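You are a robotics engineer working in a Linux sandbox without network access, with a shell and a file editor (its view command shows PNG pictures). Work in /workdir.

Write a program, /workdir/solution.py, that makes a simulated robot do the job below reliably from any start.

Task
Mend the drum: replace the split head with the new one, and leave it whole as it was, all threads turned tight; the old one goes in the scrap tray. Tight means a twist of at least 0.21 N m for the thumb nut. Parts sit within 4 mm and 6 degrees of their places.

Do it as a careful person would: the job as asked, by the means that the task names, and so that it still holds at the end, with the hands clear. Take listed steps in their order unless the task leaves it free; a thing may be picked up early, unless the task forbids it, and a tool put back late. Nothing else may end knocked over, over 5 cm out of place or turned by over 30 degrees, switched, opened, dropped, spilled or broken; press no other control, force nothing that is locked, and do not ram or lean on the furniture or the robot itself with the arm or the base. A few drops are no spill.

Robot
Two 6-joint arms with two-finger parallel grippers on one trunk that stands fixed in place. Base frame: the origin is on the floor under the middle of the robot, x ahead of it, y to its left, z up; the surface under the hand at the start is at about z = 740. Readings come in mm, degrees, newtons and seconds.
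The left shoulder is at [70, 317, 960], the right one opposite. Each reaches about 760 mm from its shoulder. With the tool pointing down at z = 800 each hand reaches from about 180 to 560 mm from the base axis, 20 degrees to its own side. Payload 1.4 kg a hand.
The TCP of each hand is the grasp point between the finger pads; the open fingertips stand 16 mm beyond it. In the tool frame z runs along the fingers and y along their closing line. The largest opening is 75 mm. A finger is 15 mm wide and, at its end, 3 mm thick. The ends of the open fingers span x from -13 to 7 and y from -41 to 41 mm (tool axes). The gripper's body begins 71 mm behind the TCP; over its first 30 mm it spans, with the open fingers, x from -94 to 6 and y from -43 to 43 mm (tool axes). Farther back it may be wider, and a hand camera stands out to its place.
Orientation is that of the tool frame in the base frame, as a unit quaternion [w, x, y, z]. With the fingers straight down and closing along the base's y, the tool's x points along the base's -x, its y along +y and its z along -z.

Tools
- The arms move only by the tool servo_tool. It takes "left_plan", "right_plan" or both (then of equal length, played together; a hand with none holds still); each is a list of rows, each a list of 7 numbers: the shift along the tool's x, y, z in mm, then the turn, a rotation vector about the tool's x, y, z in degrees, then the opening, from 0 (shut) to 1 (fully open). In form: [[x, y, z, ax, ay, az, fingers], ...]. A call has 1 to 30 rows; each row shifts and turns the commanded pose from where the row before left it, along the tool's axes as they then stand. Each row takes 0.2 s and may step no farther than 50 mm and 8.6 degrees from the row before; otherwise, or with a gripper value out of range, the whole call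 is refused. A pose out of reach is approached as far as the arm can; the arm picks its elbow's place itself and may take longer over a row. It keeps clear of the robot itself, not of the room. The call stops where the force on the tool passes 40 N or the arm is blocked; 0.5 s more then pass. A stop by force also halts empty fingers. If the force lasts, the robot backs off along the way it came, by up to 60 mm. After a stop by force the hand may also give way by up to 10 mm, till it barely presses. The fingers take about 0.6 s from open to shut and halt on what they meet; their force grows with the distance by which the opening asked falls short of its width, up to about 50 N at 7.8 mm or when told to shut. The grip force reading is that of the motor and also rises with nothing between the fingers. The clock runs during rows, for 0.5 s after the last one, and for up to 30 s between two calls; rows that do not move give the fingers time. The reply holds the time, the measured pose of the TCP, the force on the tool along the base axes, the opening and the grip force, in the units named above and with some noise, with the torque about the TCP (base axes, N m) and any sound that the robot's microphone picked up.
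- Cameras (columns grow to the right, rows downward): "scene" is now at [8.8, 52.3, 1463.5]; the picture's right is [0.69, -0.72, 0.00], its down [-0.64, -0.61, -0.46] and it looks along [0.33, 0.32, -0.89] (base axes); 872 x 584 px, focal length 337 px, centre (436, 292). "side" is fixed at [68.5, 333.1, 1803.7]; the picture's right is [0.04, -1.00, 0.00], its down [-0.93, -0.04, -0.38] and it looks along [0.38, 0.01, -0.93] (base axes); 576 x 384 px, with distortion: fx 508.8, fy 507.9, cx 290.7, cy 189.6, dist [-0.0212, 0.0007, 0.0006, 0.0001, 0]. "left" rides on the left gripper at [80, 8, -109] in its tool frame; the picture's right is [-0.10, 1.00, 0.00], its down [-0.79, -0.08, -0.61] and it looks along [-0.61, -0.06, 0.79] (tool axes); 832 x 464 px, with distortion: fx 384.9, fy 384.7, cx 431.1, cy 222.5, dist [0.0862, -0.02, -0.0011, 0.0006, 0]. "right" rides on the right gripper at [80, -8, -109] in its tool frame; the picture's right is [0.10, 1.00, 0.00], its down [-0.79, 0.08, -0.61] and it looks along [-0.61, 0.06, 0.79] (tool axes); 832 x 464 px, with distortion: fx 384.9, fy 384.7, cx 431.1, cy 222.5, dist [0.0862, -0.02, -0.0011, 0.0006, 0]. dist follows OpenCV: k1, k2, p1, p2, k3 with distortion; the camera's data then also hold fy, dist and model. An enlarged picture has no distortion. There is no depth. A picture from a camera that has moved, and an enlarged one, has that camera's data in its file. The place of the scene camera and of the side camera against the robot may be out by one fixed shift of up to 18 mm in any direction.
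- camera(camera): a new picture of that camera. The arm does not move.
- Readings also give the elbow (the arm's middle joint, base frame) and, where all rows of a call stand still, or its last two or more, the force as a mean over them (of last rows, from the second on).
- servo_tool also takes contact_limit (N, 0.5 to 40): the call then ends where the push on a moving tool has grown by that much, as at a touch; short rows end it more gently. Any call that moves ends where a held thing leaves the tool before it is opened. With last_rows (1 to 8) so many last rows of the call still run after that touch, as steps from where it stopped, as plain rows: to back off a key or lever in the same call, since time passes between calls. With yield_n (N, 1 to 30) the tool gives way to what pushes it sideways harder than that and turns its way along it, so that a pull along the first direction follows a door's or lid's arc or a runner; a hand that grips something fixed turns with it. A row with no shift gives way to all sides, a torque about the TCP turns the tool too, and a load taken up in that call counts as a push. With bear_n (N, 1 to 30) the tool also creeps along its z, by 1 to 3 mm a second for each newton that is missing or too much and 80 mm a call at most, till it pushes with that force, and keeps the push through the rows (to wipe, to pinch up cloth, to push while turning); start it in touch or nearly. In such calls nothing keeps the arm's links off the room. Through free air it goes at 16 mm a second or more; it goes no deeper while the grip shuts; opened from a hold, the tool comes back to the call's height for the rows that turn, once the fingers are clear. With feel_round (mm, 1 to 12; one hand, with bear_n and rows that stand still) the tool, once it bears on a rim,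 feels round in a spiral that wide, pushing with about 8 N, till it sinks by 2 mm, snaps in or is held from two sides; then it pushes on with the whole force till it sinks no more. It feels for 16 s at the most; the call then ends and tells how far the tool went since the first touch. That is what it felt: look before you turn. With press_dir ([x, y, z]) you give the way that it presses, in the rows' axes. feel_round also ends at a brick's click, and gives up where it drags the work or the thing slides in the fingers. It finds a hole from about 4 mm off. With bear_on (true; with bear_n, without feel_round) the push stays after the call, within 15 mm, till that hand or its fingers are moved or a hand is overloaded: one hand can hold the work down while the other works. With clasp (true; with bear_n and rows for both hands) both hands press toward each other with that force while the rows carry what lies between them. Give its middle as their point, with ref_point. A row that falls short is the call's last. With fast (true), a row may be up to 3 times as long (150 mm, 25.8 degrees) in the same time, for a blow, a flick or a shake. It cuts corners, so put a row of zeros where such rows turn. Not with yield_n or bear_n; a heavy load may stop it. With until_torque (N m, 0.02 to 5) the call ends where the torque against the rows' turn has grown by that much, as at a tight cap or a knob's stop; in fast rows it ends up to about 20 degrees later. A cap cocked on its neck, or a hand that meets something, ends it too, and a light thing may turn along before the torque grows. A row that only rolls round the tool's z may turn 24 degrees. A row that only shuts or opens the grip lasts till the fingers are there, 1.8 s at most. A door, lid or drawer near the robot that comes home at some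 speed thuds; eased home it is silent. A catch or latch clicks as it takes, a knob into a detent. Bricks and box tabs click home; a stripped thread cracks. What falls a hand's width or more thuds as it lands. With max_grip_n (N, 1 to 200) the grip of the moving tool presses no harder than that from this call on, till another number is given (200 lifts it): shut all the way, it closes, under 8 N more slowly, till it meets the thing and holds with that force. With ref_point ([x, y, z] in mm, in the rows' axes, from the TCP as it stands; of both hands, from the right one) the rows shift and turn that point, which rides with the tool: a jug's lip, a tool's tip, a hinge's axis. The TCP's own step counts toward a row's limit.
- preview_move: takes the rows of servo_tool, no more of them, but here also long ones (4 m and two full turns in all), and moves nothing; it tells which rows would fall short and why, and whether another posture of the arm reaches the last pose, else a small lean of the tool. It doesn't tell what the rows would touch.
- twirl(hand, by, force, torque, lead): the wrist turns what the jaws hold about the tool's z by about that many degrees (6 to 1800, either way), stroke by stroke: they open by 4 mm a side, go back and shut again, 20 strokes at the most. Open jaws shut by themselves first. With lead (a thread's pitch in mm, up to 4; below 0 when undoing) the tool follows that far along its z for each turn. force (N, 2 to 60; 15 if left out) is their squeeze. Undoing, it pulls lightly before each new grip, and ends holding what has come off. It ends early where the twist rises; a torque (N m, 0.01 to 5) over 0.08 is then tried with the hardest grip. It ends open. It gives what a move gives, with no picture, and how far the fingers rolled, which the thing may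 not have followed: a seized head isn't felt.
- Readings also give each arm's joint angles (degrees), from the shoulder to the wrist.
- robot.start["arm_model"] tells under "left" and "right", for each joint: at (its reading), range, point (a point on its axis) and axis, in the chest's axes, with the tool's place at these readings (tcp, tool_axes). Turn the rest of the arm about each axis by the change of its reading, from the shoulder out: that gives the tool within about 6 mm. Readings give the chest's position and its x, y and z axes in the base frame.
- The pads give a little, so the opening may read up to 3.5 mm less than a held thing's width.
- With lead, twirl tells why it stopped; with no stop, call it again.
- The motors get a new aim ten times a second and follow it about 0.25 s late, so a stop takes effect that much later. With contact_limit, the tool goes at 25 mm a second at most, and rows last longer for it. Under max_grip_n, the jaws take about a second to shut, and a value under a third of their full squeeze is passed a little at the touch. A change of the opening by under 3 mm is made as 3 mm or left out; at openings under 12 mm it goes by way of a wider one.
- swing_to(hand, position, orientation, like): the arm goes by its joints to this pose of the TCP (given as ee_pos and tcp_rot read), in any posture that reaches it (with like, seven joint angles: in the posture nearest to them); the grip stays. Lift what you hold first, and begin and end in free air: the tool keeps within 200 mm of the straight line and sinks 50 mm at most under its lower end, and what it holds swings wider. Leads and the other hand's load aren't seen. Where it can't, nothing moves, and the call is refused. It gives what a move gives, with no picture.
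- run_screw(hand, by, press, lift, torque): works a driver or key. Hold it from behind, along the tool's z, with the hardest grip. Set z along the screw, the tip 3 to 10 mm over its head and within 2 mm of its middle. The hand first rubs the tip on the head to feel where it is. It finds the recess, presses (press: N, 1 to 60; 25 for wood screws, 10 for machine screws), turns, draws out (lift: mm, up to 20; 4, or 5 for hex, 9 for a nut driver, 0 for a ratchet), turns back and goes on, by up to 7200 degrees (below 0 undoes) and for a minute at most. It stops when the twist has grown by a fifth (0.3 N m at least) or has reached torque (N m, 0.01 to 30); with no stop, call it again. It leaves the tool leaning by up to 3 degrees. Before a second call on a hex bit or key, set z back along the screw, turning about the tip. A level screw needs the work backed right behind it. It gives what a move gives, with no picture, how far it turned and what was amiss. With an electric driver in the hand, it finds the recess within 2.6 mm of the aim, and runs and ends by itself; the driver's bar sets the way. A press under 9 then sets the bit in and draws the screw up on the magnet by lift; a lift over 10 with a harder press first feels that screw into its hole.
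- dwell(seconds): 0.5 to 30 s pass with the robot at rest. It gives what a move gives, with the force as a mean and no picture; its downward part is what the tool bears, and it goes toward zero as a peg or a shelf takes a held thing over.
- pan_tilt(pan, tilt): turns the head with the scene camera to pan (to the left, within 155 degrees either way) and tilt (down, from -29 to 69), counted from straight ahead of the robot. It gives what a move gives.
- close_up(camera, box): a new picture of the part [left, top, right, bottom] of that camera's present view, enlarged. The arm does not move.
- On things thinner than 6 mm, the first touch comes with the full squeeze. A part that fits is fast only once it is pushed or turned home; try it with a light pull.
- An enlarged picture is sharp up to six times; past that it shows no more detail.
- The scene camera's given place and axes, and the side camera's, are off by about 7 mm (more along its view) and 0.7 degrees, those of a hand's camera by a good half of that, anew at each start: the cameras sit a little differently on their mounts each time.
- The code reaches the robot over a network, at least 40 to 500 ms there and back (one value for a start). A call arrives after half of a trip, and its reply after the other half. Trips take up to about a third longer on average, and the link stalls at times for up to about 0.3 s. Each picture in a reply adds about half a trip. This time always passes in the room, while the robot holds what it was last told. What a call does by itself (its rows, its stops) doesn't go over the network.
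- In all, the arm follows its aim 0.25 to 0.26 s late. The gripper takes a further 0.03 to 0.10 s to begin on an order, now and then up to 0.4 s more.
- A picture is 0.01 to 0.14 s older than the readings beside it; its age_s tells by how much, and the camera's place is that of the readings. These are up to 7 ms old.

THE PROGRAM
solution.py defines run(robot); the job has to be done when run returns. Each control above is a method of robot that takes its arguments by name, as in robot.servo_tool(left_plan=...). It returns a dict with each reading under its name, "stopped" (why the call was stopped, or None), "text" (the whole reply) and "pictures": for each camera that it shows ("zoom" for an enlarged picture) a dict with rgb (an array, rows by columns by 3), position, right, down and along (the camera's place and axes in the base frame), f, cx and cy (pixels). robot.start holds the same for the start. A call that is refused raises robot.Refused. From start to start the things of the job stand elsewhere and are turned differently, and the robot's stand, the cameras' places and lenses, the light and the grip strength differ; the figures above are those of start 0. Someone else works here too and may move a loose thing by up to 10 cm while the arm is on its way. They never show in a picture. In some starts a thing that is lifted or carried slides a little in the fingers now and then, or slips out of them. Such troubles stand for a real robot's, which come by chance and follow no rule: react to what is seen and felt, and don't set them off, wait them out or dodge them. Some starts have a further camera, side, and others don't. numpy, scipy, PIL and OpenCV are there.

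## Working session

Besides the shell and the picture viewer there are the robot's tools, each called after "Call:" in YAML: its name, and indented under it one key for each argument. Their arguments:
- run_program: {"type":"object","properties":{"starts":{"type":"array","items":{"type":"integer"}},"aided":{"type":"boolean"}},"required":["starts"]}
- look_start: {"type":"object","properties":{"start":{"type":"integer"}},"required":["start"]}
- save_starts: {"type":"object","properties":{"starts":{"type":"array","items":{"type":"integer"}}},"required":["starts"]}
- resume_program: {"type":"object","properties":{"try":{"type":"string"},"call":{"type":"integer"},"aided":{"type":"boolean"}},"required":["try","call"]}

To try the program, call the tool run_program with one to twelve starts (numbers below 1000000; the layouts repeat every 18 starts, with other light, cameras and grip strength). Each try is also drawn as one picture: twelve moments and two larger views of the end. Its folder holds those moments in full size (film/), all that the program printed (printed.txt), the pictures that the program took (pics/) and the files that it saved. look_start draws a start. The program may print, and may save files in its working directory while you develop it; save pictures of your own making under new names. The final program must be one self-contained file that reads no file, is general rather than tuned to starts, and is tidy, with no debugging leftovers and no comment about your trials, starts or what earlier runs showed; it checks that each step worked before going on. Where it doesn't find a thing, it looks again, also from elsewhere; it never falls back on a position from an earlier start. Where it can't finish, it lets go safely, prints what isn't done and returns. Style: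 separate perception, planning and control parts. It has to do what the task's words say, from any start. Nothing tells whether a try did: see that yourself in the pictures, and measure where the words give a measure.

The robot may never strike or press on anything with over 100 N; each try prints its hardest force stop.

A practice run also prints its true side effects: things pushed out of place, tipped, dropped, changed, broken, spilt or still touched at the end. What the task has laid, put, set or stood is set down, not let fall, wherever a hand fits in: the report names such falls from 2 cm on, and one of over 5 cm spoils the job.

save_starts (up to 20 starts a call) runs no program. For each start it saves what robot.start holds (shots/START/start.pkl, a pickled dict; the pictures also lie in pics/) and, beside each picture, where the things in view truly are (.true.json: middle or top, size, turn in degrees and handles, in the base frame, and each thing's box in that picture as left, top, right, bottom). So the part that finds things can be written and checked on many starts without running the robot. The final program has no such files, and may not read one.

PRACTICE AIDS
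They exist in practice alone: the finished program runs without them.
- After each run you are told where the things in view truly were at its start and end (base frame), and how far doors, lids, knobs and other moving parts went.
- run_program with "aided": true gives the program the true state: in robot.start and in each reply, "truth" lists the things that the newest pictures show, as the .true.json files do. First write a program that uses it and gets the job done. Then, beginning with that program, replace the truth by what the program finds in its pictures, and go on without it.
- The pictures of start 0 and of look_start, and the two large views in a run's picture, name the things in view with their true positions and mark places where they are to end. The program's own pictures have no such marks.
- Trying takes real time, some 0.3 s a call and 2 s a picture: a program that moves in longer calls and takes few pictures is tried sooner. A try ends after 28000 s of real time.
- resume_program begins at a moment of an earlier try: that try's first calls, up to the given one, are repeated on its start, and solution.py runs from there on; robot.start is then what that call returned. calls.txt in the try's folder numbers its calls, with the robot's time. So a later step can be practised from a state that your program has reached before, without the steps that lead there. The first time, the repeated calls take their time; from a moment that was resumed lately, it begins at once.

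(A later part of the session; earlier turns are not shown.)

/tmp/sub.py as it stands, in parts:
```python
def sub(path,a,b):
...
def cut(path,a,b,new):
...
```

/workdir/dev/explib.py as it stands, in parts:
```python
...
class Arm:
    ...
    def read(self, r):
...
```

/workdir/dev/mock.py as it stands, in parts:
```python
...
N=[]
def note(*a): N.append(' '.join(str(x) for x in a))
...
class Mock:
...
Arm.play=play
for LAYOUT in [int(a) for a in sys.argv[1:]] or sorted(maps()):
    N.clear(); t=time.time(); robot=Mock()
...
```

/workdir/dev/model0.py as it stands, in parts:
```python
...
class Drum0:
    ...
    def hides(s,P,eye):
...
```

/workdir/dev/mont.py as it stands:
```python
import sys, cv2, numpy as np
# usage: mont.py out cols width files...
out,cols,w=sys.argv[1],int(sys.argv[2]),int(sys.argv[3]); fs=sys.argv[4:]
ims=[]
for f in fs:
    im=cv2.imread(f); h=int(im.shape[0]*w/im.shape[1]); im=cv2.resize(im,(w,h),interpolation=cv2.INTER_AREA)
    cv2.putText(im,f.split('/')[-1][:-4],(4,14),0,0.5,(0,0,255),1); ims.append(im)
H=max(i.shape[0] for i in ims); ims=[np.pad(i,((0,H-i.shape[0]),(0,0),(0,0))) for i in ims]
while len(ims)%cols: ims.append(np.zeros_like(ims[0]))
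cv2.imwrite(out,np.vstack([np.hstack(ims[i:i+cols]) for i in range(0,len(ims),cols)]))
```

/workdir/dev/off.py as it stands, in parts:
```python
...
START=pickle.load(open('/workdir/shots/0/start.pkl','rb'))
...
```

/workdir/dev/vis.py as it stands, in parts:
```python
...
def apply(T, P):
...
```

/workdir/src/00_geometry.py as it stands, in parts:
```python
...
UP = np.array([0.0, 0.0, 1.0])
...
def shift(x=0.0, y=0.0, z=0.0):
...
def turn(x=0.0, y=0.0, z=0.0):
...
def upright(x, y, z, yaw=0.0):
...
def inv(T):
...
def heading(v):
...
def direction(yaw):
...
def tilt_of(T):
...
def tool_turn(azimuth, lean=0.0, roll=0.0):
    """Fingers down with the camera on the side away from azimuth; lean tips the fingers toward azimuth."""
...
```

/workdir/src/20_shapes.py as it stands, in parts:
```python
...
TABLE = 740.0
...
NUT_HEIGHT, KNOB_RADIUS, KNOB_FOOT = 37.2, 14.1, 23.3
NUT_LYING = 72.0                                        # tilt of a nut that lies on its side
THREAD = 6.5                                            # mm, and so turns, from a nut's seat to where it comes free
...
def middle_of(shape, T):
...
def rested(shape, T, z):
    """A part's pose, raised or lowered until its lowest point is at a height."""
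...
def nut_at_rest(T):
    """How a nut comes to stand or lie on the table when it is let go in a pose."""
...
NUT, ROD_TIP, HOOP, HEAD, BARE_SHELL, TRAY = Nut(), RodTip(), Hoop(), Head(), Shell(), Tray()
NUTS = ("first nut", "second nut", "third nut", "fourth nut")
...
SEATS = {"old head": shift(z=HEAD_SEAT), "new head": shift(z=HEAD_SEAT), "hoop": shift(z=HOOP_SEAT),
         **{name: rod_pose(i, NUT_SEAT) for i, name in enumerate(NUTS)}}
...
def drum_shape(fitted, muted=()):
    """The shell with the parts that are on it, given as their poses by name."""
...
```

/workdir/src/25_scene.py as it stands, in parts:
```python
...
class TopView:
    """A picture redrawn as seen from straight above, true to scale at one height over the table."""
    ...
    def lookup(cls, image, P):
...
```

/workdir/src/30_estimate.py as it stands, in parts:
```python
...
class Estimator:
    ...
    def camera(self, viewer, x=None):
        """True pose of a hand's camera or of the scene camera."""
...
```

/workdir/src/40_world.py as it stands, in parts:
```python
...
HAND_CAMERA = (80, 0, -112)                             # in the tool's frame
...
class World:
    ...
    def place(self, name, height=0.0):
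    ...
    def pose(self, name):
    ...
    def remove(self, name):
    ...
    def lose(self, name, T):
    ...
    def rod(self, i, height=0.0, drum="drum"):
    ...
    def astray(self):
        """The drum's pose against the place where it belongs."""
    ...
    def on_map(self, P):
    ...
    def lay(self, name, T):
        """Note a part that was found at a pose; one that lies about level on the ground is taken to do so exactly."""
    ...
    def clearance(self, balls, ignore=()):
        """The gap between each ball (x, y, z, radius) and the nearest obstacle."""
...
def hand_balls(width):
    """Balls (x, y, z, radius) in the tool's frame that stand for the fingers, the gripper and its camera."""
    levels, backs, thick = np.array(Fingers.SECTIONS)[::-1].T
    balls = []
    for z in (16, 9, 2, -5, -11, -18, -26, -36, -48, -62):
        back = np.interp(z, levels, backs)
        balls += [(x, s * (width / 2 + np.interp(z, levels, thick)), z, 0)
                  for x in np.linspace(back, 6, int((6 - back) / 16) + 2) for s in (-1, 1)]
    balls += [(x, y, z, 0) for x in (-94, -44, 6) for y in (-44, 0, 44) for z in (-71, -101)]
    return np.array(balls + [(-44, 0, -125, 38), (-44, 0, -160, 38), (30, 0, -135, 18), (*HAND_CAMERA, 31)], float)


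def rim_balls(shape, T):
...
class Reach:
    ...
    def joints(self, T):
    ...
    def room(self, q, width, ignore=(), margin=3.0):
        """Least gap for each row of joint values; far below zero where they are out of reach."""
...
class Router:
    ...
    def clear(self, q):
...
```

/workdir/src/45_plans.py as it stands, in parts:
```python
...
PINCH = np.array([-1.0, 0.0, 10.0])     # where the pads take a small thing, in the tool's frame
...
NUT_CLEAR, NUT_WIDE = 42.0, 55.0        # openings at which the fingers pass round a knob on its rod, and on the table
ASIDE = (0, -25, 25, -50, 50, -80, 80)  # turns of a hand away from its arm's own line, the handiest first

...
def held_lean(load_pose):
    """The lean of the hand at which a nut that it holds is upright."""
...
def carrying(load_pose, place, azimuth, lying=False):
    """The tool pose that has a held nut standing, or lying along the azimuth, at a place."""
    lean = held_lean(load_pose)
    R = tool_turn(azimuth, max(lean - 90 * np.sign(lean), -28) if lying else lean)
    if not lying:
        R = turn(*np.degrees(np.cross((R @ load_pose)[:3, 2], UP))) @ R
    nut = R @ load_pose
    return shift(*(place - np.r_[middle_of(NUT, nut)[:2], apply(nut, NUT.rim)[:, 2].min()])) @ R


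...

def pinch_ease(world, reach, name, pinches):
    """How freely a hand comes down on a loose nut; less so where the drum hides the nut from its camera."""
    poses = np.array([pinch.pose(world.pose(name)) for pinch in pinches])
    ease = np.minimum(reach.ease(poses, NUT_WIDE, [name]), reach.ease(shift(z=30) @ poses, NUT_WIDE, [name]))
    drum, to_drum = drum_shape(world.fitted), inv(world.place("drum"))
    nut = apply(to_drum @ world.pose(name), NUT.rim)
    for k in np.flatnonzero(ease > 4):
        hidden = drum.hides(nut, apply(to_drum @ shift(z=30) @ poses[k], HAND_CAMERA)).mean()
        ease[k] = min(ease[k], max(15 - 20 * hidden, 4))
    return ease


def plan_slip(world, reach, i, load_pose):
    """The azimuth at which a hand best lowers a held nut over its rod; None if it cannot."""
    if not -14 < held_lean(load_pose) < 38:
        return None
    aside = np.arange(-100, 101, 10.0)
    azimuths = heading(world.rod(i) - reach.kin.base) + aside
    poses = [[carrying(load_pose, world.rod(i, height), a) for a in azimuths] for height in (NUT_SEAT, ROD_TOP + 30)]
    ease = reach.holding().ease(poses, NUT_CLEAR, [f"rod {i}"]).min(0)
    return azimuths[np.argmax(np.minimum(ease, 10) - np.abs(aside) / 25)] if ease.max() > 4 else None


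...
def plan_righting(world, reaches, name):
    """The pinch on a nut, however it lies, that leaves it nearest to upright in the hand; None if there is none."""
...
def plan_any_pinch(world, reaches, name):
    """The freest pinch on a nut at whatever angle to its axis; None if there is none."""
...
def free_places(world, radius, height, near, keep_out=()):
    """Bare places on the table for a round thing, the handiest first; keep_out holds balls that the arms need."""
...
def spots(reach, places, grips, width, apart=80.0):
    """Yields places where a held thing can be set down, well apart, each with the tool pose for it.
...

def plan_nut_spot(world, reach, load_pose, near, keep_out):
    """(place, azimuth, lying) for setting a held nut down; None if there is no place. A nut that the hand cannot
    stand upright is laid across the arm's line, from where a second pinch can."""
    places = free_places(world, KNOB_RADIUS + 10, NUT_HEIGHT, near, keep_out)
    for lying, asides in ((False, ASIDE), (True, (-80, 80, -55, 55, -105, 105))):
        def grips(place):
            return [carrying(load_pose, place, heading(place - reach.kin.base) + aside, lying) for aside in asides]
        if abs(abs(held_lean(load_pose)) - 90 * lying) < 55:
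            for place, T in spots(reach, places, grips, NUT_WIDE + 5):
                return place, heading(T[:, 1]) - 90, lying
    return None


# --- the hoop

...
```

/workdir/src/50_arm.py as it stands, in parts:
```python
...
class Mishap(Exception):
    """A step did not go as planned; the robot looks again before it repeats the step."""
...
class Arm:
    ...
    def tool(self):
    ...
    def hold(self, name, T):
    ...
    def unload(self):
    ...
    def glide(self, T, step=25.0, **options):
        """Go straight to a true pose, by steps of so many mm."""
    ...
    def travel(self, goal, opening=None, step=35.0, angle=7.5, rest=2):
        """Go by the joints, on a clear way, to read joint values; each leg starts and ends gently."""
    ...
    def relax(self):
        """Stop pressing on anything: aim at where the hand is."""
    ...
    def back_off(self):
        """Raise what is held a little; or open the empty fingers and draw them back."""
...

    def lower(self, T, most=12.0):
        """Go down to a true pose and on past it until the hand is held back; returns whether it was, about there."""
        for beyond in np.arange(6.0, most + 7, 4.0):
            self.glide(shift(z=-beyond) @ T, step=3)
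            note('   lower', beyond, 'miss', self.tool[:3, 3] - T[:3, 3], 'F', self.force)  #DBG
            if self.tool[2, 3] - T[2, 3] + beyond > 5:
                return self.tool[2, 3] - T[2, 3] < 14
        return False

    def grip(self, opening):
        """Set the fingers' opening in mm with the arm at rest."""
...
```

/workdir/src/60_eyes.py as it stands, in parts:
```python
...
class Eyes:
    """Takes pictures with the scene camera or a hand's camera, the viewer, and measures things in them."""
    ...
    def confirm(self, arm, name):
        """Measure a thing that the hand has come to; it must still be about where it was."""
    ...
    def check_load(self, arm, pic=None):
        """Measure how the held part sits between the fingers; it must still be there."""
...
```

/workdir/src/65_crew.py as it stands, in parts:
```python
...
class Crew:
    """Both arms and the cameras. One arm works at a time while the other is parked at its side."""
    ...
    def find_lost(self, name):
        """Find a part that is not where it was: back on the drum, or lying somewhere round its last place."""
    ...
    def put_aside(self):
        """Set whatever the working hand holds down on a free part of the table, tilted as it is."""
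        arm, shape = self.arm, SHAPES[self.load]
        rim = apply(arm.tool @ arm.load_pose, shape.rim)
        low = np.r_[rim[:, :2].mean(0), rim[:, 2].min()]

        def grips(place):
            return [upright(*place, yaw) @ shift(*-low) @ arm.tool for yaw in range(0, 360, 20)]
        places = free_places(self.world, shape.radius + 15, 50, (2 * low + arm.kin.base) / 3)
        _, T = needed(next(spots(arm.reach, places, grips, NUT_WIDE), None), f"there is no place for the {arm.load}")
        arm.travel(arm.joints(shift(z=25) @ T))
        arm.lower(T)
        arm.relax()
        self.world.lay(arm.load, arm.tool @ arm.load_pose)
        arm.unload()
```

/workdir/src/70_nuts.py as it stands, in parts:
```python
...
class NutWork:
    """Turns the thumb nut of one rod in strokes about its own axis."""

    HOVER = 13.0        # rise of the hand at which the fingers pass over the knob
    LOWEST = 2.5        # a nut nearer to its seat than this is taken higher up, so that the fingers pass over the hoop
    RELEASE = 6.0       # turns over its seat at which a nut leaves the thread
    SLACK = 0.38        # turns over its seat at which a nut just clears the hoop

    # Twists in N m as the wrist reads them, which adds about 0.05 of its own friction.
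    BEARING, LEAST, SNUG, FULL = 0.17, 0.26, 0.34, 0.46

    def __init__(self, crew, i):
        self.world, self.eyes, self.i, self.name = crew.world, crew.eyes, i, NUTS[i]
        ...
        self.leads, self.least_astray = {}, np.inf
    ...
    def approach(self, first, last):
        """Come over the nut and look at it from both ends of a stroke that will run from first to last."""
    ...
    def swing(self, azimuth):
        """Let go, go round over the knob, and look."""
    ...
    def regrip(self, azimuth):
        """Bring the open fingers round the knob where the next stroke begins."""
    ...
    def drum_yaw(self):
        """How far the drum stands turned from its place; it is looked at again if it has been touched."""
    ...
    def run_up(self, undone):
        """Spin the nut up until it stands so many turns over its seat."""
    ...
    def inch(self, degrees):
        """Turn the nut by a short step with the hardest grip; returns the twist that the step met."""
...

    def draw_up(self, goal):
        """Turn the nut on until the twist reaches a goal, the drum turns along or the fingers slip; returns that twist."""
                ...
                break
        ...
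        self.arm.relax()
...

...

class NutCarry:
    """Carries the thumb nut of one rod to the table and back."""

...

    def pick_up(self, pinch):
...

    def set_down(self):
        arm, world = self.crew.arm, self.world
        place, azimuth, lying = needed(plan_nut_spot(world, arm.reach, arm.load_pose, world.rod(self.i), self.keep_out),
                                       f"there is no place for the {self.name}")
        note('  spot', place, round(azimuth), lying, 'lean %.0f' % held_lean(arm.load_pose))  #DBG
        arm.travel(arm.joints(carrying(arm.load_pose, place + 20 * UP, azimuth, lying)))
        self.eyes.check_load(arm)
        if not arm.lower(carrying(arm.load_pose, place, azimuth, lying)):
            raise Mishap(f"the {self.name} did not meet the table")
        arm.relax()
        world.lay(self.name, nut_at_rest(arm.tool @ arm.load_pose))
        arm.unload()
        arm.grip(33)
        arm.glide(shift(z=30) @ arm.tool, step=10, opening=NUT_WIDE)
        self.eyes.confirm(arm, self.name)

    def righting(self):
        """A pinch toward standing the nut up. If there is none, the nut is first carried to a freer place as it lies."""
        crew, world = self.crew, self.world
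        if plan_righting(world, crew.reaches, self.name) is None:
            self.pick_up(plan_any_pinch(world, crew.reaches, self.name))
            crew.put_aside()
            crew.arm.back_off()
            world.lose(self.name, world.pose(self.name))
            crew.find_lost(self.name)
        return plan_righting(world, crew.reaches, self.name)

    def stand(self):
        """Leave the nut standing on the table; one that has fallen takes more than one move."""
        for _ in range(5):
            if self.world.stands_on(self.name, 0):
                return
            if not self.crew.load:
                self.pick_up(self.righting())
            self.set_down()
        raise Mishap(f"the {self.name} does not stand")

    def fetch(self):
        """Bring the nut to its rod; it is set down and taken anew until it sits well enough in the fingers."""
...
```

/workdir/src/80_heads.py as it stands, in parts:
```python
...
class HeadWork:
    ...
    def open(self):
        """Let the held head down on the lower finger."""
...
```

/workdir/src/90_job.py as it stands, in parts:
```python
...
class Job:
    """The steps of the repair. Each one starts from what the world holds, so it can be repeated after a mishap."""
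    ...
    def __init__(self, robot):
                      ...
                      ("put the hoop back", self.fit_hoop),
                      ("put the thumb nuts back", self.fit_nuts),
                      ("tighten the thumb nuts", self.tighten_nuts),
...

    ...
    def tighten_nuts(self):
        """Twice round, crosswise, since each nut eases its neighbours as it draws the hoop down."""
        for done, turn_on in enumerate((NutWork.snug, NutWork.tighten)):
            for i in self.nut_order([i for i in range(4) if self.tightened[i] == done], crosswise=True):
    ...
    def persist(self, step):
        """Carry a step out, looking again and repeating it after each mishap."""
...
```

View /workdir/view/a.png

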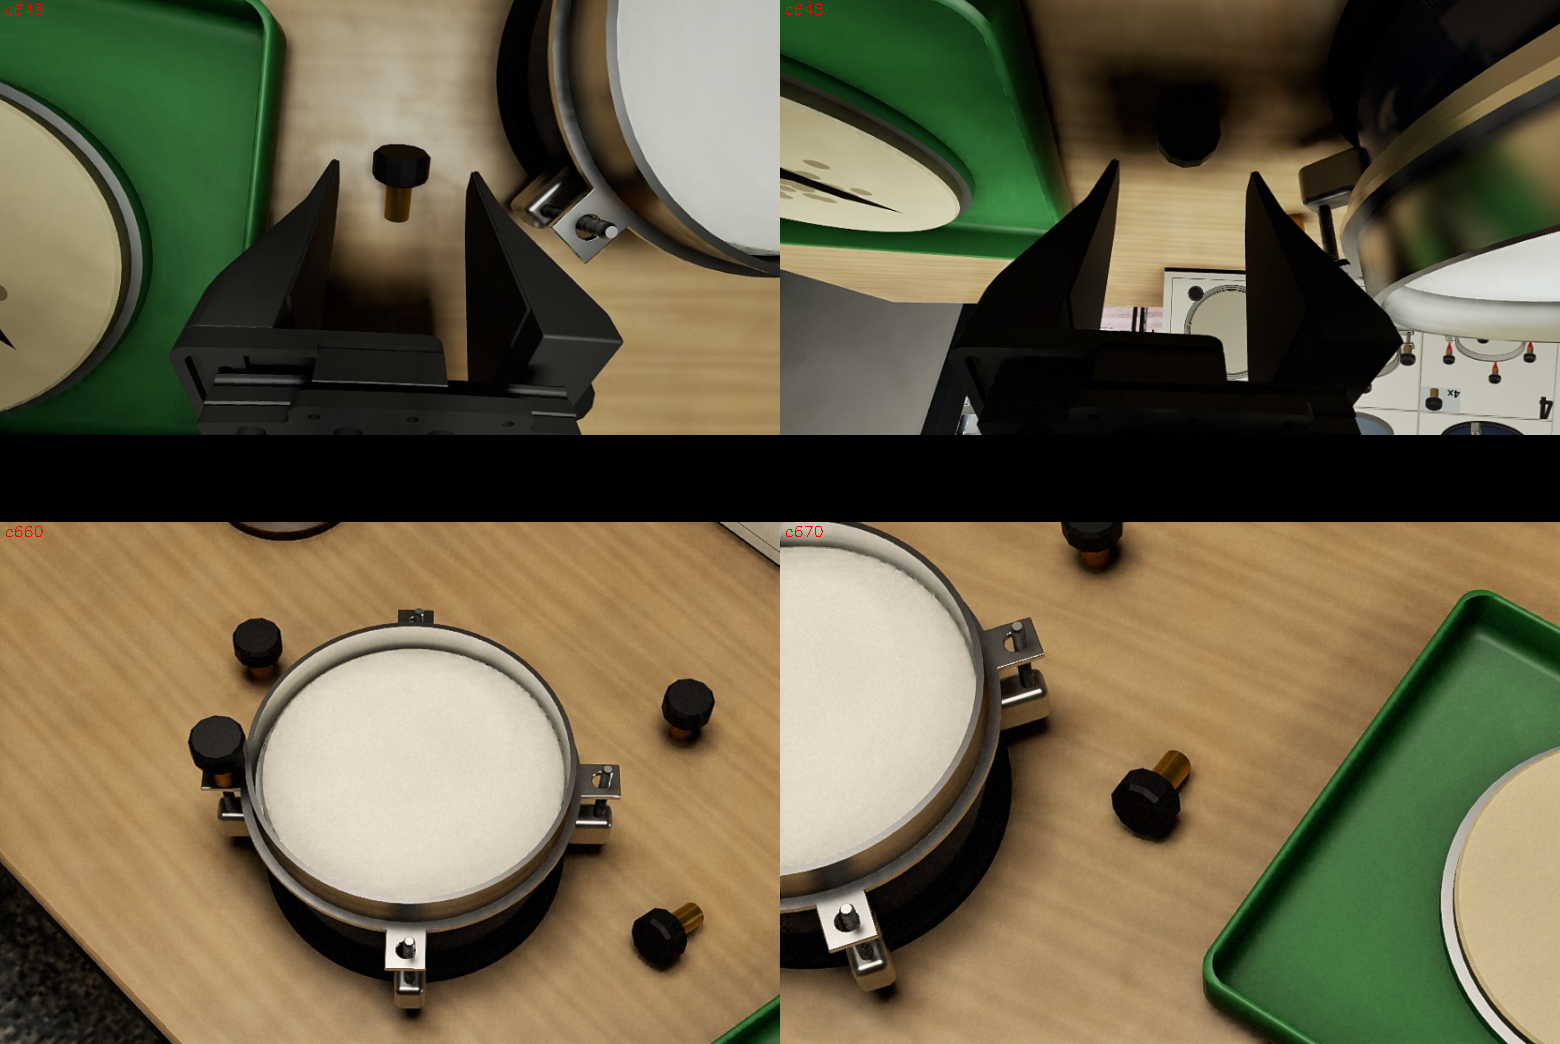

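```bash
cd /workdir && cp -r src old/src_033 && cat /tmp/sub.py && cat > /tmp/e1.py <<'EOF'
exec(open('/tmp/sub.py').read())
# hand model
sub('src/40_world.py','''    for z in (16, 9, 2, -5, -11, -18, -26, -36, -48, -62):
        back = np.interp(z, levels, backs)
        balls += [(x, s * (width / 2 + np.interp(z, levels, thick)), z, 0)
                  for x in np.linspace(back, 6, int((6 - back) / 16) + 2) for s in (-1, 1)]
''','''    for z in (16, 9, 2, -5, -11, -18, -26, -36, -48, -62):
        back, side = np.interp(z, levels, backs), width / 2 + np.interp(z, levels, thick)
        balls += [(x, y, z, 0) for x in np.linspace(back, 6, int((6 - back) / 16) + 2) for y in (-side, side)]
        balls += [(back, y, z, 0) for y in (-side / 3, side / 3) if z < -15]
''')
# plans
sub('src/45_plans.py','''    R = tool_turn(azimuth, max(lean - 90 * np.sign(lean), -28) if lying else lean)''',
'''    R = tool_turn(azimuth, max(lean - np.sign(lean) * np.clip(abs(lean), NUT_LYING, 90), -28) if lying else lean)''')
cut('src/45_plans.py','def pinch_ease(','def plan_slip(','''def pinch_ease(world, reach, name, pinches):
    """How freely a hand comes down on a loose nut; less so where the drum hides the nut from its camera.
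    The table may be passed more closely than the things on it."""
    poses = np.array([pinch.pose(world.pose(name)) for pinch in pinches])
    way = np.array([shift(z=rise) @ poses for rise in (30, 20, 10, 0)])
    ease = np.minimum(reach.ease(way, NUT_WIDE, [name]), reach.room(reach.joints(way), NUT_WIDE, [name, "table"]) - 4).min(0)
    drum, to_drum = drum_shape(world.fitted), inv(world.place("drum"))
    nut = apply(to_drum @ world.pose(name), NUT.rim)
    for k in np.flatnonzero(ease > 4):
        hidden = drum.hides(nut, apply(to_drum @ way[0, k], HAND_CAMERA)).mean()
        ease[k] = min(ease[k], max(15 - 20 * hidden, 4))
    return ease


''')
EOF
python3 /tmp/e1.py; grep -n "def plan_slip" -B4 src/45_plans.py; grep -h "lower" runs/033_start*/notes.txt runs/027_start*/notes.txt | sed 's/.*miss \[//; s/\].*//' | awk '{print int($3+100.5)-100}' | sort -n | uniq -c | tr '\n' ';'; cat src/75_hoop.py; cat src/27_fallen.py
```

```text
def sub(path,a,b):
    s=open(path).read(); assert s.count(a)==1,(s.count(a),a); open(path,'w').write(s.replace(a,b))
def cut(path,a,b,new):
    s=open(path).read(); i=s.index(a); j=s.index(b,i); open(path,'w').write(s[:i]+new+s[j:])
85-        ease[k] = min(ease[k], max(15 - 20 * hidden, 4))
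86-    return ease
87-
88-
89:def plan_slip(world, reach, i, load_pose):
      1 -3;      8 -2;     34 -1;     45 0;     16 1;      7 2;     11 3;      7 4;      2 5;      1 6;      1 9;      2 10;

# ======================================================================================
# The job: the hoop
# ======================================================================================

class HoopWork:
    """Carries the hoop by a pinch on its wall."""

    def __init__(self, crew, side):
        self.crew, self.world, self.eyes = crew, crew.world, crew.eyes
        self.arm = crew.take_arm(side)

    def enter(self, grip):
        """Bring the open fingers round the hoop's wall, however it lies; returns the hoop's pose."""
        arm, world = self.arm, self.world
        arm.travel(arm.joints(world.pose("hoop") @ shift(z=35) @ grip), HOOP_CLEAR)
        self.eyes.confirm(arm, "drum" if "hoop" in world.fitted else "hoop")
        arm.settle(world.pose("hoop") @ grip, 6, free=True)
        return world.pose("hoop")

    def take(self, grip):
        """Pinch the hoop and lift it clear of the rods."""
        arm, world, hoop = self.arm, self.world, self.enter(grip)
        arm.hold("hoop", shift(y=arm.miss(hoop @ grip)[1]) @ inv(arm.tool) @ hoop)
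        world.remove("hoop")
        rise = 38
        if flat_distance(hoop[:3, 3], world.place("drum")[:3, 3]) < 2 * ROD_CIRCLE:
            rise = max(rise, TABLE + ROD_TOP + 35 - apply(hoop, HOOP.rim)[:, 2].min())
            world.touch()
        arm.hoist(rise, 4, opening=0, free=True)
        self.eyes.check_load(arm)

    def let_go(self):
        self.arm.relax()
        self.arm.unload()
        self.arm.glide(shift(z=40) @ self.arm.tool, step=10, opening=HOOP_CLEAR)

    def slide_home(self, grip):
        """Slide the finished drum by its hoop toward the place from which it has crept."""
        arm, world = self.arm, self.world
        self.enter(grip)
        arm.grip(0)
        goal = world.place("home") @ inv(world.place("drum")) @ arm.tool
        moved = inv(arm.tool) @ world.place("drum")
        arm.glide(goal, step=3)
        note('SLIDE miss', arm.miss(goal), arm.force)  #DBG
        world.estimator.put("drum", arm.tool @ moved)
        world.touch()
        self.let_go()

    def set_down(self, spot):
        arm = self.arm
        arm.travel(arm.joints(shift(z=25) @ spot @ inv(arm.load_pose)))
        self.eyes.check_load(arm)
        if not arm.lower(spot @ inv(arm.load_pose)):
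            raise Mishap("the hoop did not meet the table")
        self.world.stand("hoop", levelled(arm.tool @ arm.load_pose, TABLE))
        self.let_go()
        self.eyes.confirm(arm, "hoop")

    def offset(self, quarter):
        """The held hoop's pose in the drum's frame."""
        return inv(self.world.place("drum") @ quarter) @ self.arm.tool @ self.arm.load_pose

    def measure(self, quarter):
        """Where each hole of the held hoop is against the foot of its rod."""
        arm = self.arm
        if arm.width < 1 or not self.eyes.sight(arm):
            self.eyes.check_load(arm)
            self.eyes.look(arm, "drum")
        return np.array([(self.offset(quarter) @ rod_pose(i) - rod_pose(i))[:3, 3] for i in range(4)])

    def put_on(self, quarter):
        """Thread the four ears over the rods; where they rest on the tips, other turns of the hoop are tried too."""
        arm, world, lead = self.arm, self.world, np.eye(4)
        turns = itertools.cycle([quarter @ turn(z=yaw) for yaw in (0, 1.5, -1.5, 0)])

        def goal(height):
            return world.place("drum", height) @ quarter @ lead @ inv(arm.load_pose)

        self.eyes.look(self.eyes.scene, "drum")
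        arm.travel(arm.joints(goal(ROD_TOP + 25)))
        self.eyes.check_load(arm)
        self.measure(quarter)
        for attempt in range(12):
            arm.glide(goal(ROD_TOP + 8), step=3)
            miss = self.offset(quarter)
            holes = self.measure(quarter)
            note('HOVER', attempt, holes.ravel(), 'miss', miss[:2, 3], round(heading(miss[:, 0]), 1))  #DBG
            if np.linalg.norm(holes[:, :2], axis=1).max() < 1.6 + 0.15 * attempt:
                arm.glide(goal(ROD_TOP - 3), step=2)
                arm.wind(goal(ROD_TOP - 3), ROD_TOP - HOOP_SEAT + 1, 1.5 + 0.1 * attempt, 2)
                world.touch()
                holes = self.measure(quarter)
                note('DOWN', attempt, holes.ravel(), arm.force)  #DBG
                if holes[:, 2].max() < ROD_TOP - 8 and holes[:, 2].mean() < HOOP_SEAT + 5:
                    world.fitted["hoop"] = SEATS["hoop"]
                    self.let_go()
                    return
                quarter = next(turns)
            lead = lead @ upright(-0.7 * miss[0, 3], -0.7 * miss[1, 3], 0, -0.7 * heading(miss[:, 0]))
            arm.glide(goal(ROD_TOP + 25), step=6)
        raise Mishap("the hoop does not go over the rods")


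# ======================================================================================
# Perception: parts that have fallen or been moved
# ======================================================================================

class FallenSearch:
    """Searches one picture for a part that may lie in any way, on any of a few levels.
    ground(point) is the level at a point, and vacant(point) tells whether the part can have its middle there."""

    LEVELS = (2.0, NEW_HEAD_LEVEL, HEAD_SEAT + 14)

    def __init__(self, pic, camera, shape, ground, vacant, others):
        self.pic, self.camera, self.shape = pic, camera, shape
        self.ground, self.vacant, self.others = ground, vacant, others
        self.attitudes = [rested(shape, turn(z=360 * k / count) @ turn(y=tilt) @ shift(z=-shape.height / 2), 0)
                          for tilt, count in shape.tilts.items() for k in range(count)]

    def guesses(self, near, radius):
        """(score, pose) for each attitude where its edges match best within a radius of a point, the best first."""
        eye, back, out = self.camera[:3, 3], inv(self.camera), []
        scale = self.pic.f[0] / np.linalg.norm(near - eye)
        cell = int(np.clip(max(2.5 * scale, radius * scale / 40), 2, 8))
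        for attitude, level in itertools.product(self.attitudes, self.LEVELS):
            height = TABLE + level + middle_of(self.shape, attitude)[2]
            at = eye + (near - eye) * (height - eye[2]) / (near[2] - eye[2])
            if level > 5 and max(self.ground(at + radius * s * direction(a)) for a in range(0, 360, 30) for s in (0, 0.5, 1)) < level - 8:
                continue
            T = shift(at[0], at[1], TABLE + level) @ attitude
            for score, count, S in best_shifts(self.pic, self.shape, back @ T, radius * scale, cell, ()):
                ray = middle_of(self.shape, self.camera @ S) - eye
                middle = eye + ray * (height - eye[2]) / ray[2]
                if ray[2] < 0 and (level < 5 or abs(self.ground(middle) - level) < 8) and self.vacant(middle):
                    out.append((score - 0.2 * count, shift(*(middle - at)) @ T))
        return sorted(out, key=lambda guess: -guess[0])

    def refined(self, T, reaches):
        """(fit, pose); the part may turn about its middle, and rise by a small share of its size."""
        middle = shift(*middle_of(self.shape, T))
        prior, tipping = inv(self.camera) @ middle, 2 if abs(T[2, 2]) > 0.999 else 8
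        sigma = [10, 10, 3 + self.shape.radius / 8, tipping, tipping, 10]
        fit = refine(self.pic, Group([(self.shape, inv(middle) @ T)]), prior, prior, np.diag(1 / np.square(sigma)),
                     reaches, self.others)
        return fit, self.camera @ fit.T @ inv(middle) @ T

    def best(self, near, radius, hints=()):
        """The best (fit, pose) within a radius of a point; hints are poses that are worth trying."""
        def strongest(fits):
            return max(fits, key=lambda pair: pair[0].evidence, default=(Fit(np.eye(4)), np.eye(4)))

        places = []
        for _, T in self.guesses(near, radius):
            middle = middle_of(self.shape, T)
            if len(places) < 3 and all(np.linalg.norm(middle - place) > 30 for place in places):
                places.append(middle)
        starts = [*hints, *(T for place in places for _, T in self.guesses(place, 25)[:12])]
        _, T = strongest([self.refined(T, (10, 7, 5, 3, 3)) for T in starts])
        _, T = strongest([self.refined(T @ turn(z=spin), (8, 5, 3, 3)) for spin in self.shape.spins])
        return strongest([self.refined(shift(*(k * self.shape.radius / 6 * unit(T[:3, 3] - self.camera[:3, 3]))) @ T, (6, 4, 3, 3))
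                          for k in (0, -1, 1, -2, 2)])
```

```bash
cd /workdir && cat > /tmp/e2.py <<'EOF'
exec(open('/tmp/sub.py').read())
cut('src/45_plans.py','def plan_nut_spot(','# --- the hoop','''def nut_spots(world, reach, load_pose, near, keep_out):
    """Yields (place, azimuth, lying) for setting a held nut down. A nut that the hand cannot stand upright is laid
    in a roomy place across the arm's line, from where a second pinch can."""
    for lying, radius, asides in ((False, KNOB_RADIUS + 10, ASIDE), (True, ROOMY, (-80, 80, -55, 55, -105, 105))):
        def grips(place):
            return [carrying(load_pose, place, heading(place - reach.kin.base) + aside, lying) for aside in asides]
        if abs(abs(held_lean(load_pose)) - 90 * lying) < 55:
            places = free_places(world, radius, NUT_HEIGHT, near, () if lying else keep_out)
            for place, T in itertools.islice(spots(reach, places, grips, NUT_WIDE + 5), 2):
                yield place, heading(T[:, 1]) - 90, lying


''')
sub('src/45_plans.py','''ASIDE = (0,''','''ROOMY = 55.0                            # radius of a place in which a hand can lean any way
ASIDE = (0,''')
sub('src/65_crew.py','free_places(self.world, shape.radius + 15, 50,','free_places(self.world, max(shape.radius + 15, ROOMY), 50,')
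sub('src/50_arm.py','''    def lower(self, T, most=12.0):
        """Go down to a true pose and on past it until the hand is held back; returns whether it was, about there."""
        for beyond in np.arange(6.0, most + 7, 4.0):''','''    def lower(self, T, most=12.0, early=14.0):
        """Go down to a true pose and on past it until the hand is held back; returns whether it was, about there."""
        for beyond in np.arange(6.0, most + 7, 4.0):''')
sub('src/50_arm.py','return self.tool[2, 3] - T[2, 3] < 14','return self.tool[2, 3] - T[2, 3] < early')
cut('src/70_nuts.py','    def set_down(self):','    def stand(self):','''    def set_down(self):
        """Stand or lay the held nut on the table, at another place if the hand is held back over the first."""
        arm, world = self.crew.arm, self.world
        for place, azimuth, lying in nut_spots(world, arm.reach, arm.load_pose, world.rod(self.i), self.keep_out):
            note('  spot', place, round(azimuth), lying, 'lean %.0f' % held_lean(arm.load_pose))  #DBG
            arm.travel(arm.joints(carrying(arm.load_pose, place + 20 * UP, azimuth, lying)))
            self.eyes.check_load(arm)
            if arm.lower(carrying(arm.load_pose, place, azimuth, lying), early=7):
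                arm.relax()
                world.lay(self.name, nut_at_rest(arm.tool @ arm.load_pose))
                arm.unload()
                arm.grip(33)
                arm.glide(shift(z=30) @ arm.tool, step=10, opening=NUT_WIDE)
                self.eyes.confirm(arm, self.name)
                return
            arm.back_off()
        self.put_aside()

    def put_aside(self):
        """Set the held nut down at whatever tilt it has, and see how it comes to lie."""
        crew, world = self.crew, self.world
        crew.put_aside()
        crew.arm.back_off()
        world.lose(self.name, world.pose(self.name))
        crew.find_lost(self.name)

    def righting(self):
        """A pinch toward standing the nut up. If there is none, the nut is first carried to a freer place as it lies."""
        crew, world = self.crew, self.world
        if plan_righting(world, crew.reaches, self.name) is None:
            self.pick_up(plan_any_pinch(world, crew.reaches, self.name))
            self.put_aside()
        return plan_righting(world, crew.reaches, self.name)

''')
cut('src/70_nuts.py','    def draw_up(self, goal):','class NutCarry','''    def draw_up(self, goal, steps=1):
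        """Turn the nut on until the twist has kept to a goal for so many steps, the drum turns along or the fingers slip;
        returns the twist that was reached."""
        before, twists = self.drum_yaw(), [self.inch(-7)]
        while sum(twists[-steps:]) < steps * goal and sum(twist > self.LEAST for twist in twists[-8:]) < 8:
            if twists[-1] > self.BEARING and self.drum_yaw() < before - 2:
                break
            if len(twists) > 20 * THREAD:
                raise Mishap(f"the {self.name} does not meet its seat")
            twists.append(self.inch(-7 if twists[-1] > 0.7 * self.BEARING else -20))
        self.arm.relax()
        note('DRAWN', self.i, goal, steps, np.round(twists, 2).tolist(), 'drum %.1f' % (heading(self.world.astray()[:, 0]) - before))  #DBG
        self.world.fitted[self.name] = SEATS[self.name]
        return max(twists[-4:])

    def snug(self):
        """Draw the nut up lightly."""
        self.approach(self.strokes.hi, self.strokes.lo)
        self.draw_up(self.SNUG)
        self.swing(self.azimuth)

    def prove(self):
        """Draw the nut up, once a short turn back has shown that it bears on the hoop.
        One that has only jammed on its thread is undone by a turn first."""
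        strokes = self.strokes
        self.approach(strokes.hi, strokes.lo)
        for attempt in range(6):
            self.draw_up(self.SNUG)
            if self.inch(8) > self.BEARING:
                self.draw_up(self.SNUG, 3)
                self.swing(self.azimuth)
                return
            self.run_up(1.0)
            self.regrip(strokes.hi - strokes.span * (attempt + 1) / 10)
        raise Mishap(f"the {self.name} does not bear on the hoop")

    def tighten(self):
        """Draw the nut up fully, with another grip where one gives out too soon."""
        strokes = self.strokes
        self.approach(strokes.hi, strokes.lo)
        for attempt in range(6):
            if self.draw_up(self.FULL, 3) > (self.SNUG if attempt < 3 else self.LEAST):
                self.swing(self.azimuth)
                return
            self.regrip(strokes.hi - strokes.span * (attempt + 1) / 10)
        raise Mishap(f"the {self.name} does not get tight")


''')
sub('src/90_job.py','''        """Twice round, crosswise, since each nut eases its neighbours as it draws the hoop down."""
        for done, turn_on in enumerate((NutWork.snug, NutWork.tighten)):''','''        """Three times round, crosswise, since each nut eases its neighbours as it draws the hoop down."""
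        for done, turn_on in enumerate((NutWork.snug, NutWork.prove, NutWork.tighten)):''')
sub('src/70_nuts.py','0.17, 0.26, 0.34, 0.46','0.17, 0.26, 0.34, 0.45')
EOF
python3 /tmp/e2.py; grep -n "lower(" src/*.py; cat dev/mockall.sh; bash dev/mockall.sh | cut -c1-260
```

```text
src/50_arm.py:262:    def lower(self, T, most=12.0, early=14.0):
src/65_crew.py:191:        arm.lower(T)
src/70_nuts.py:262:            if arm.lower(carrying(arm.load_pose, place, azimuth, lying), early=7):
src/75_hoop.py:56:        if not arm.lower(spot @ inv(arm.load_pose)):
cd /workdir; export OMP_NUM_THREADS=1 OPENBLAS_NUM_THREADS=1; (python3 dev/mock.py 0 2 4 6 8 10 13 15 17 > /tmp/a.txt &  python3 dev/mock.py 1 3 5 7 9 12 14 16 > /tmp/b.txt; wait); cat /tmp/a.txt /tmp/b.txt | cut -c1-1000
0 t 1654 cpu 16 llllrlllllllllllllllll 
2 t 2146 cpu 19 lllrrrlllrrllllllrrlll 
4 t 1828 cpu 26 llrrllllrrrllrrllrrllr 
6 t 1802 cpu 34 rrrlrlrrrllrrrrrrllrrr 
8 t 1871 cpu 26 lllrlllllrrllllllrrlll 
10 t 1856 cpu 34 lllrllrllllllrrllllllr 
13 t 1873 cpu 27 lllrlllllrrllllllrrlll 
15 t 1863 cpu 26 lllrlllllrrllllllrrlll 
17 t 1687 cpu 25 rrrlrllrrrrrrllrrrrrrl 
1 t 1869 cpu 27 lllrlllllrrllllllrrlll 
3 t 1884 cpu 27 lllrlllllrrllllllrrlll 
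5 t 1723 cpu 27 rrllllrrlllrrllrrllrrl 
7 t 1866 cpu 29 lllrlllllrrllllllrrlll 
9 t 1895 cpu 23 lllrlllllrrllllllrrlll 
12 t 1874 cpu 33 lllrlllllrrllllllrrlll 
14 t 1889 cpu 29 lllrrllllrrllllllrrlll 
16 t 1869 cpu 21 lllrrllllrrllllllrrlll 
```

```bash
cd /workdir && python3 - <<'EOF'
exec(open('/tmp/sub.py').read())
sub('src/50_arm.py','def lower(self, T, most=12.0, early=14.0):','def lower(self, T, early=14.0):')
sub('src/50_arm.py','for beyond in np.arange(6.0, most + 7, 4.0):','for beyond in (6, 10, 14, 18):')
EOF
cat > dev/mc_nut.py <<'EOF'
# Monte-Carlo of moved / toppled nuts on the mock robot
import sys,copy
src=open('/workdir/dev/mock.py').read(); exec(src[:src.index('for LAYOUT in')])
rng=np.random.default_rng(int(os.environ.get('SEED',0)))
def find_lost(self,name):
    T=self.world.lost.pop(name); t=tilt_of(T)
    T=nut_at_rest(T) if 45<t<125 else rested(NUT,upright(*middle_of(NUT,T),0)@turn(y=0 if t<12 else 180 if t>140 else 72)@shift(z=-18),TABLE)
    self.world.lay(name,T)
Crew.find_lost=find_lost
def check_load(self,arm,pic=None):
    if arm.load in NUTS and not getattr(arm,'noised',None) is arm.load_pose:
        arm.hold(arm.load,shift(*PINCH)@turn(y=rng.normal(0,2.5))@shift(*-PINCH)@arm.load_pose); arm.noised=arm.load_pose
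for LAYOUT in [int(a) for a in sys.argv[2:]]:
    Eyes.check_load=lambda *a,**k: None
    robot=Mock(); job=Job(robot)
    while job.steps[0][0]!='put the thumb nuts back': job.persist(job.steps.pop(0)[1])
    Eyes.check_load=check_load; res=[]
    for trial in range(int(sys.argv[1])):
        j=copy.deepcopy(job,{id(START):START}); W=j.world; i=int(rng.integers(4)); name=NUTS[i]; p0=W.pose(name)[:3,3]; W.remove(name)
        while True:
            p=p0+rng.uniform(10,100)*direction(rng.uniform(0,360)); tilt=[0,72,72,180][trial%4]
            T=rested(NUT,upright(*p,rng.uniform(0,360))@turn(y=tilt)@shift(z=-18),TABLE)
            if W.clearance(rim_balls(NUT,T),['table']).min()>3 and TopView.lookup(W.table,W.on_map(p))>20: break
        gap=W.clearance(rim_balls(NUT,T),['table']).min(); W.lay(name,T); N.clear()
        try:
            j.persist(lambda: NutCarry(j.crew,i).fetch()); r=str(sum(l.startswith('PICK') for l in N))+'!'*sum(l.startswith('MISHAP') for l in N)
        except Unfinished as e: r=f'FAIL({p[:2].round()} gap {gap:.0f} {e})'
        res.append({0:'s',72:'l',180:'u'}[tilt]+r)
        if len(r)>1 or int(r)>4: open(f'/tmp/mc_{LAYOUT}_{trial}.txt','w').write('\n'.join(l for l in N if not l.startswith(('   ','INSERT','PRINT'))))
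    sys.stdout.write(f"{LAYOUT}: {' '.join(res)}\n"); sys.stdout.flush()
EOF
export OMP_NUM_THREADS=1 OPENBLAS_NUM_THREADS=1; rm -f /tmp/mc_*; (timeout 560 python3 dev/mc_nut.py 12 0 2 4 6 8 10 13 15 17 > /tmp/a.txt 2>&1 & timeout 560 python3 dev/mc_nut.py 12 1 3 5 7 9 12 14 16 > /tmp/b.txt 2>&1; wait); cat /tmp/a.txt /tmp/b.txt | cut -c1-400
```

```text
0: s1 lFAIL([610. 235.] gap 17 the third nut is out of reach) l2 u3 s1 l3 l2 u3 s1 l3 l2 u3
2: s1 l3 l4 u3 sFAIL([631. 243.] gap 38 the fourth nut is out of reach) l3 l3 u5 s1 l4 l3 uFAIL([725. 155.] gap 16 the fourth nut is out of reach)
4: s1 l3 l3 uFAIL([ 624. -120.] gap 35 the fourth nut is out of reach) s1 l3 l2 u3 s1 l2 l4 u3
6: s1 l1 l4 u4 s1 l3 l3 u6! s1 l2 l4 u3
8: s1 l2 lFAIL([539.  94.] gap 9 the first nut is out of reach) u3 s1 l2 l1 u3 s1 l2 l1 u3
10: s1 l3 l2 u3 s1 l2 l3 u5 sFAIL([544.  40.] gap 17 the first nut is out of reach) l9!!!!!! l3 u3
13: sFAIL([566.  10.] gap 24 the first nut is out of reach) l2 l2 u3 sFAIL([566.  10.] gap 23 the first nut is out of reach) l4 lFAIL([554. -12.] gap 7 the first nut is out of reach) u4 s1 l2 l3 u3
15: s1 l3 l1 u3 s1 l2 l3 uFAIL([514.  52.] gap 9 the first nut is out of reach) s1 l2 l1 u2
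17: s1 l1 l3 uFAIL([ 496. -281.] gap 39 the third nut is out of reach) s1 l3 l4 u3 s1 l3 l2 u3
1: s1 lFAIL([ 268. -171.] gap 3 the third nut is out of reach) l2 u4 s1 l2 l4 u3 s1 l3 l3 u3
3: s1 l3 l4 u3 s1 l2 l3 u5 s1 l2 l2 u3
5: s1 l2 l2 u3 s1 l4 l2 u3 s1 l4 l4 u3
7: s1 l2 l3 u4 s1 lFAIL([ 563. -202.] gap 5 the third nut is out of reach) l2 u4 s1 l3 l3 u4
9: s1 l3 l3 u3 s1 l2 l4 u3 s1 l2 l3 u3
12: s1 lFAIL([ 440. -268.] gap 11 the fourth nut is out of reach) l3 u3 sFAIL([448. 107.] gap 6 the second nut is out of reach) l3 l3 u3 s1 l2 l2 u3
14: sFAIL([ 535. -178.] gap 24 the third nut is out of reach) lFAIL([663. -50.] gap 32 the fourth nut is out of reach) l3 u3 s1 lFAIL([619. -88.] gap 24 the fourth nut is out of reach) lFAIL([555.  -6.] gap 6 the fourth nut is out of reach) u3 s1 l2 l2 u3
16: s2 l2 l4 u4 s1 l10! l2 u3 s1 lFAIL([435. 139.] gap 6 the first nut is out of reach) l3 u3
```

```bash
cd /workdir && grep -H "MISHAP" runs/0[23]*/notes.txt | grep "has moved\|not seen where" | sed 's/runs\///; s/\/notes.txt//' | cut -c1-170; grep -il "someone\|moved by" runs/*/printed.txt runs/*/calls.txt | head
```

```text
020_start2:MISHAP # 1067 confirm < approach < tighten < tighten_nuts | the drum is not seen where it was
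020_start2:MISHAP # 1095 confirm < approach < tighten < tighten_nuts | the drum is not seen where it was
023_start39:MISHAP # 525 confirm < take < take_hoop < fit_hoop | the hoop has moved
023_start39:MISHAP # 579 confirm < pick_up < fetch < fit_nuts | the first nut is not seen where it was
023_start39:MISHAP # 603 confirm < pick_up < fetch < fit_nuts | the first nut is not seen where it was
023_start39:MISHAP # 628 confirm < pick_up < fetch < fit_nuts | the first nut is not seen where it was
023_start39:MISHAP # 653 confirm < pick_up < fetch < fit_nuts | the first nut is not seen where it was
023_start39:MISHAP # 678 confirm < pick_up < fetch < fit_nuts | the first nut is not seen where it was
023_start39:MISHAP # 703 confirm < pick_up < fetch < fit_nuts | the first nut is not seen where it was
023_start50:MISHAP # 465 confirm < set_down < remove_hoop | the hoop is not seen where it was
023_start50:MISHAP # 539 confirm < enter < take_from_shell < scrap_old_head | the drum is not seen where it was
023_start50:MISHAP # 566 confirm < enter < take_from_shell < scrap_old_head | the drum is not seen where it was
023_start50:MISHAP # 589 confirm < enter < take_from_shell < scrap_old_head | the drum is not seen where it was
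023_start50:MISHAP # 612 confirm < enter < take_from_shell < scrap_old_head | the drum is not seen where it was
023_start50:MISHAP # 635 confirm < enter < take_from_shell < scrap_old_head | the drum is not seen where it was
023_start50:MISHAP # 658 confirm < enter < take_from_shell < scrap_old_head | the drum is not seen where it was
023_start50:MISHAP # 681 confirm < enter < take_from_shell < scrap_old_head | the drum is not seen where it was
025_start58:MISHAP # 519 confirm < enter < take < take_hoop < fit_hoop | the hoop is not seen where it was
025_start59:MISHAP # 430 confirm < enter < take_from_rest < fit_new_head | the new head is not seen where it was
025_start59:MISHAP # 458 confirm < enter < take_from_rest < fit_new_head | the new head is not seen where it was
025_start59:MISHAP # 486 confirm < enter < take_from_rest < fit_new_head | the new head is not seen where it was
025_start59:MISHAP # 547 confirm < enter < take < take_hoop < fit_hoop | the hoop is not seen where it was
025_start66:MISHAP # 537 confirm < pick_up < fetch < fit_nuts | the first nut is not seen where it was
026_start66:MISHAP # 537 confirm < pick_up < fetch < step | the first nut is not seen where it was
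033_start233:MISHAP # 355 confirm < set_down < stand < remove_nuts | the second nut is not seen where it was
033_start237:MISHAP # 612 confirm < pick_up < fetch < fit_nuts | the second nut is not seen where it was
```

```bash
cd /workdir && sed -n 556,575p runs/033_start237/notes.txt | cut -c1-170; python3 dev/pic.py runs/033_start237 view/a.png 3 520 526 600 608 611 612 619
```

```text
 look drum l 0.4 # 608 sup 0.41 n 712 sur 1 d [ 0.7  1.1  0.3 -0.4] est [419.3   8. ] 90.5 
  core l 0 # 608 sup 0.56 n 162 sur 4 d [ 0.4  1.9 -0.1 -0.9]
PICK second nut left -31 16 32.7 tilt 0
   route 2 32.0
   travel l miss [-0.07 -0.07  0.13  0.34  0.27 -0.23] fr [0.17 0.72 0.53 0.43 0.31 0.33] sag [ 0.   -0.03 -0.14 -0.12 -0.05  0.03]
 look second nut l 0.4 # 611 sup 0.17 n 106 sur 8 d [ 3.9  2.3 -0.5  0.2] est [ 339.  -112.3] 31.3 
 look second nut l 6 # 611 sup 0.27 n 112 sur 5 d [12.4 -7.4  0.2  0.1] est [ 339.  -112.3] 31.3 
 look second nut s 0.4 # 612 sup 0.00 n 0 sur 0 d [ 0.2 -0.   0.   0. ] est [ 339.  -112.3] 31.3 
 look second nut s 6 # 612 sup 0.00 n 0 sur 0 d [ 0.4 -0.5  0.   0. ] est [ 339.  -112.3] 31.3 
MISHAP # 612 confirm < pick_up < fetch < fit_nuts | the second nut is not seen where it was
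   route 1 32.0
   travel l miss [ 0.48  0.5   0.03 -0.04  0.06  0.2 ] fr [0.24 0.65 0.53 0.42 0.3  0.36] sag [ 0.05  0.02 -0.14 -0.12 -0.04  0.05]
 look drum s 0.4 # 619 sup 0.44 n 978 sur 6 d [-3.3  0.   0.8 -0.1] est [416.7   8.7] 89.3 
  core s 0 # 619 sup 0.69 n 219 sur 1 d [-0.6  0.9 -0.3 -0.1]
 look tray s 0.4 # 621 sup 0.64 n 210 sur 2 d [-0.3 -0.1 -0.8  0.1] est [ 237.6 -275.4] 35.7 
 look fourth nut s 0.4 # 623 sup 0.72 n 106 sur 3 d [-0.3 -1.8 -0.5 -0. ] est [536.  100.3] -71.2 
 look third nut s 0.4 # 625 sup 0.70 n 104 sur 3 d [ 1.4 -2.3 -0.3 -0. ] est [ 496.  -149.5] -138.6 
 look old head s 0.4 # 627 sup 0.50 n 200 sur 0 d [ 0.1  0.   0.1 -0. ] est [ 232.8 -304.7] 0.0 
 fallen second nut # 629 sup 0.75 n 146 sur 0 est [ 375.1 -122.3  755.2] tilt 180 toward -179 
 fallen second nut # 630 sup 0.74 n 146 sur 0 est [ 373.2 -121.8  758.8] tilt 180 toward -150 
```

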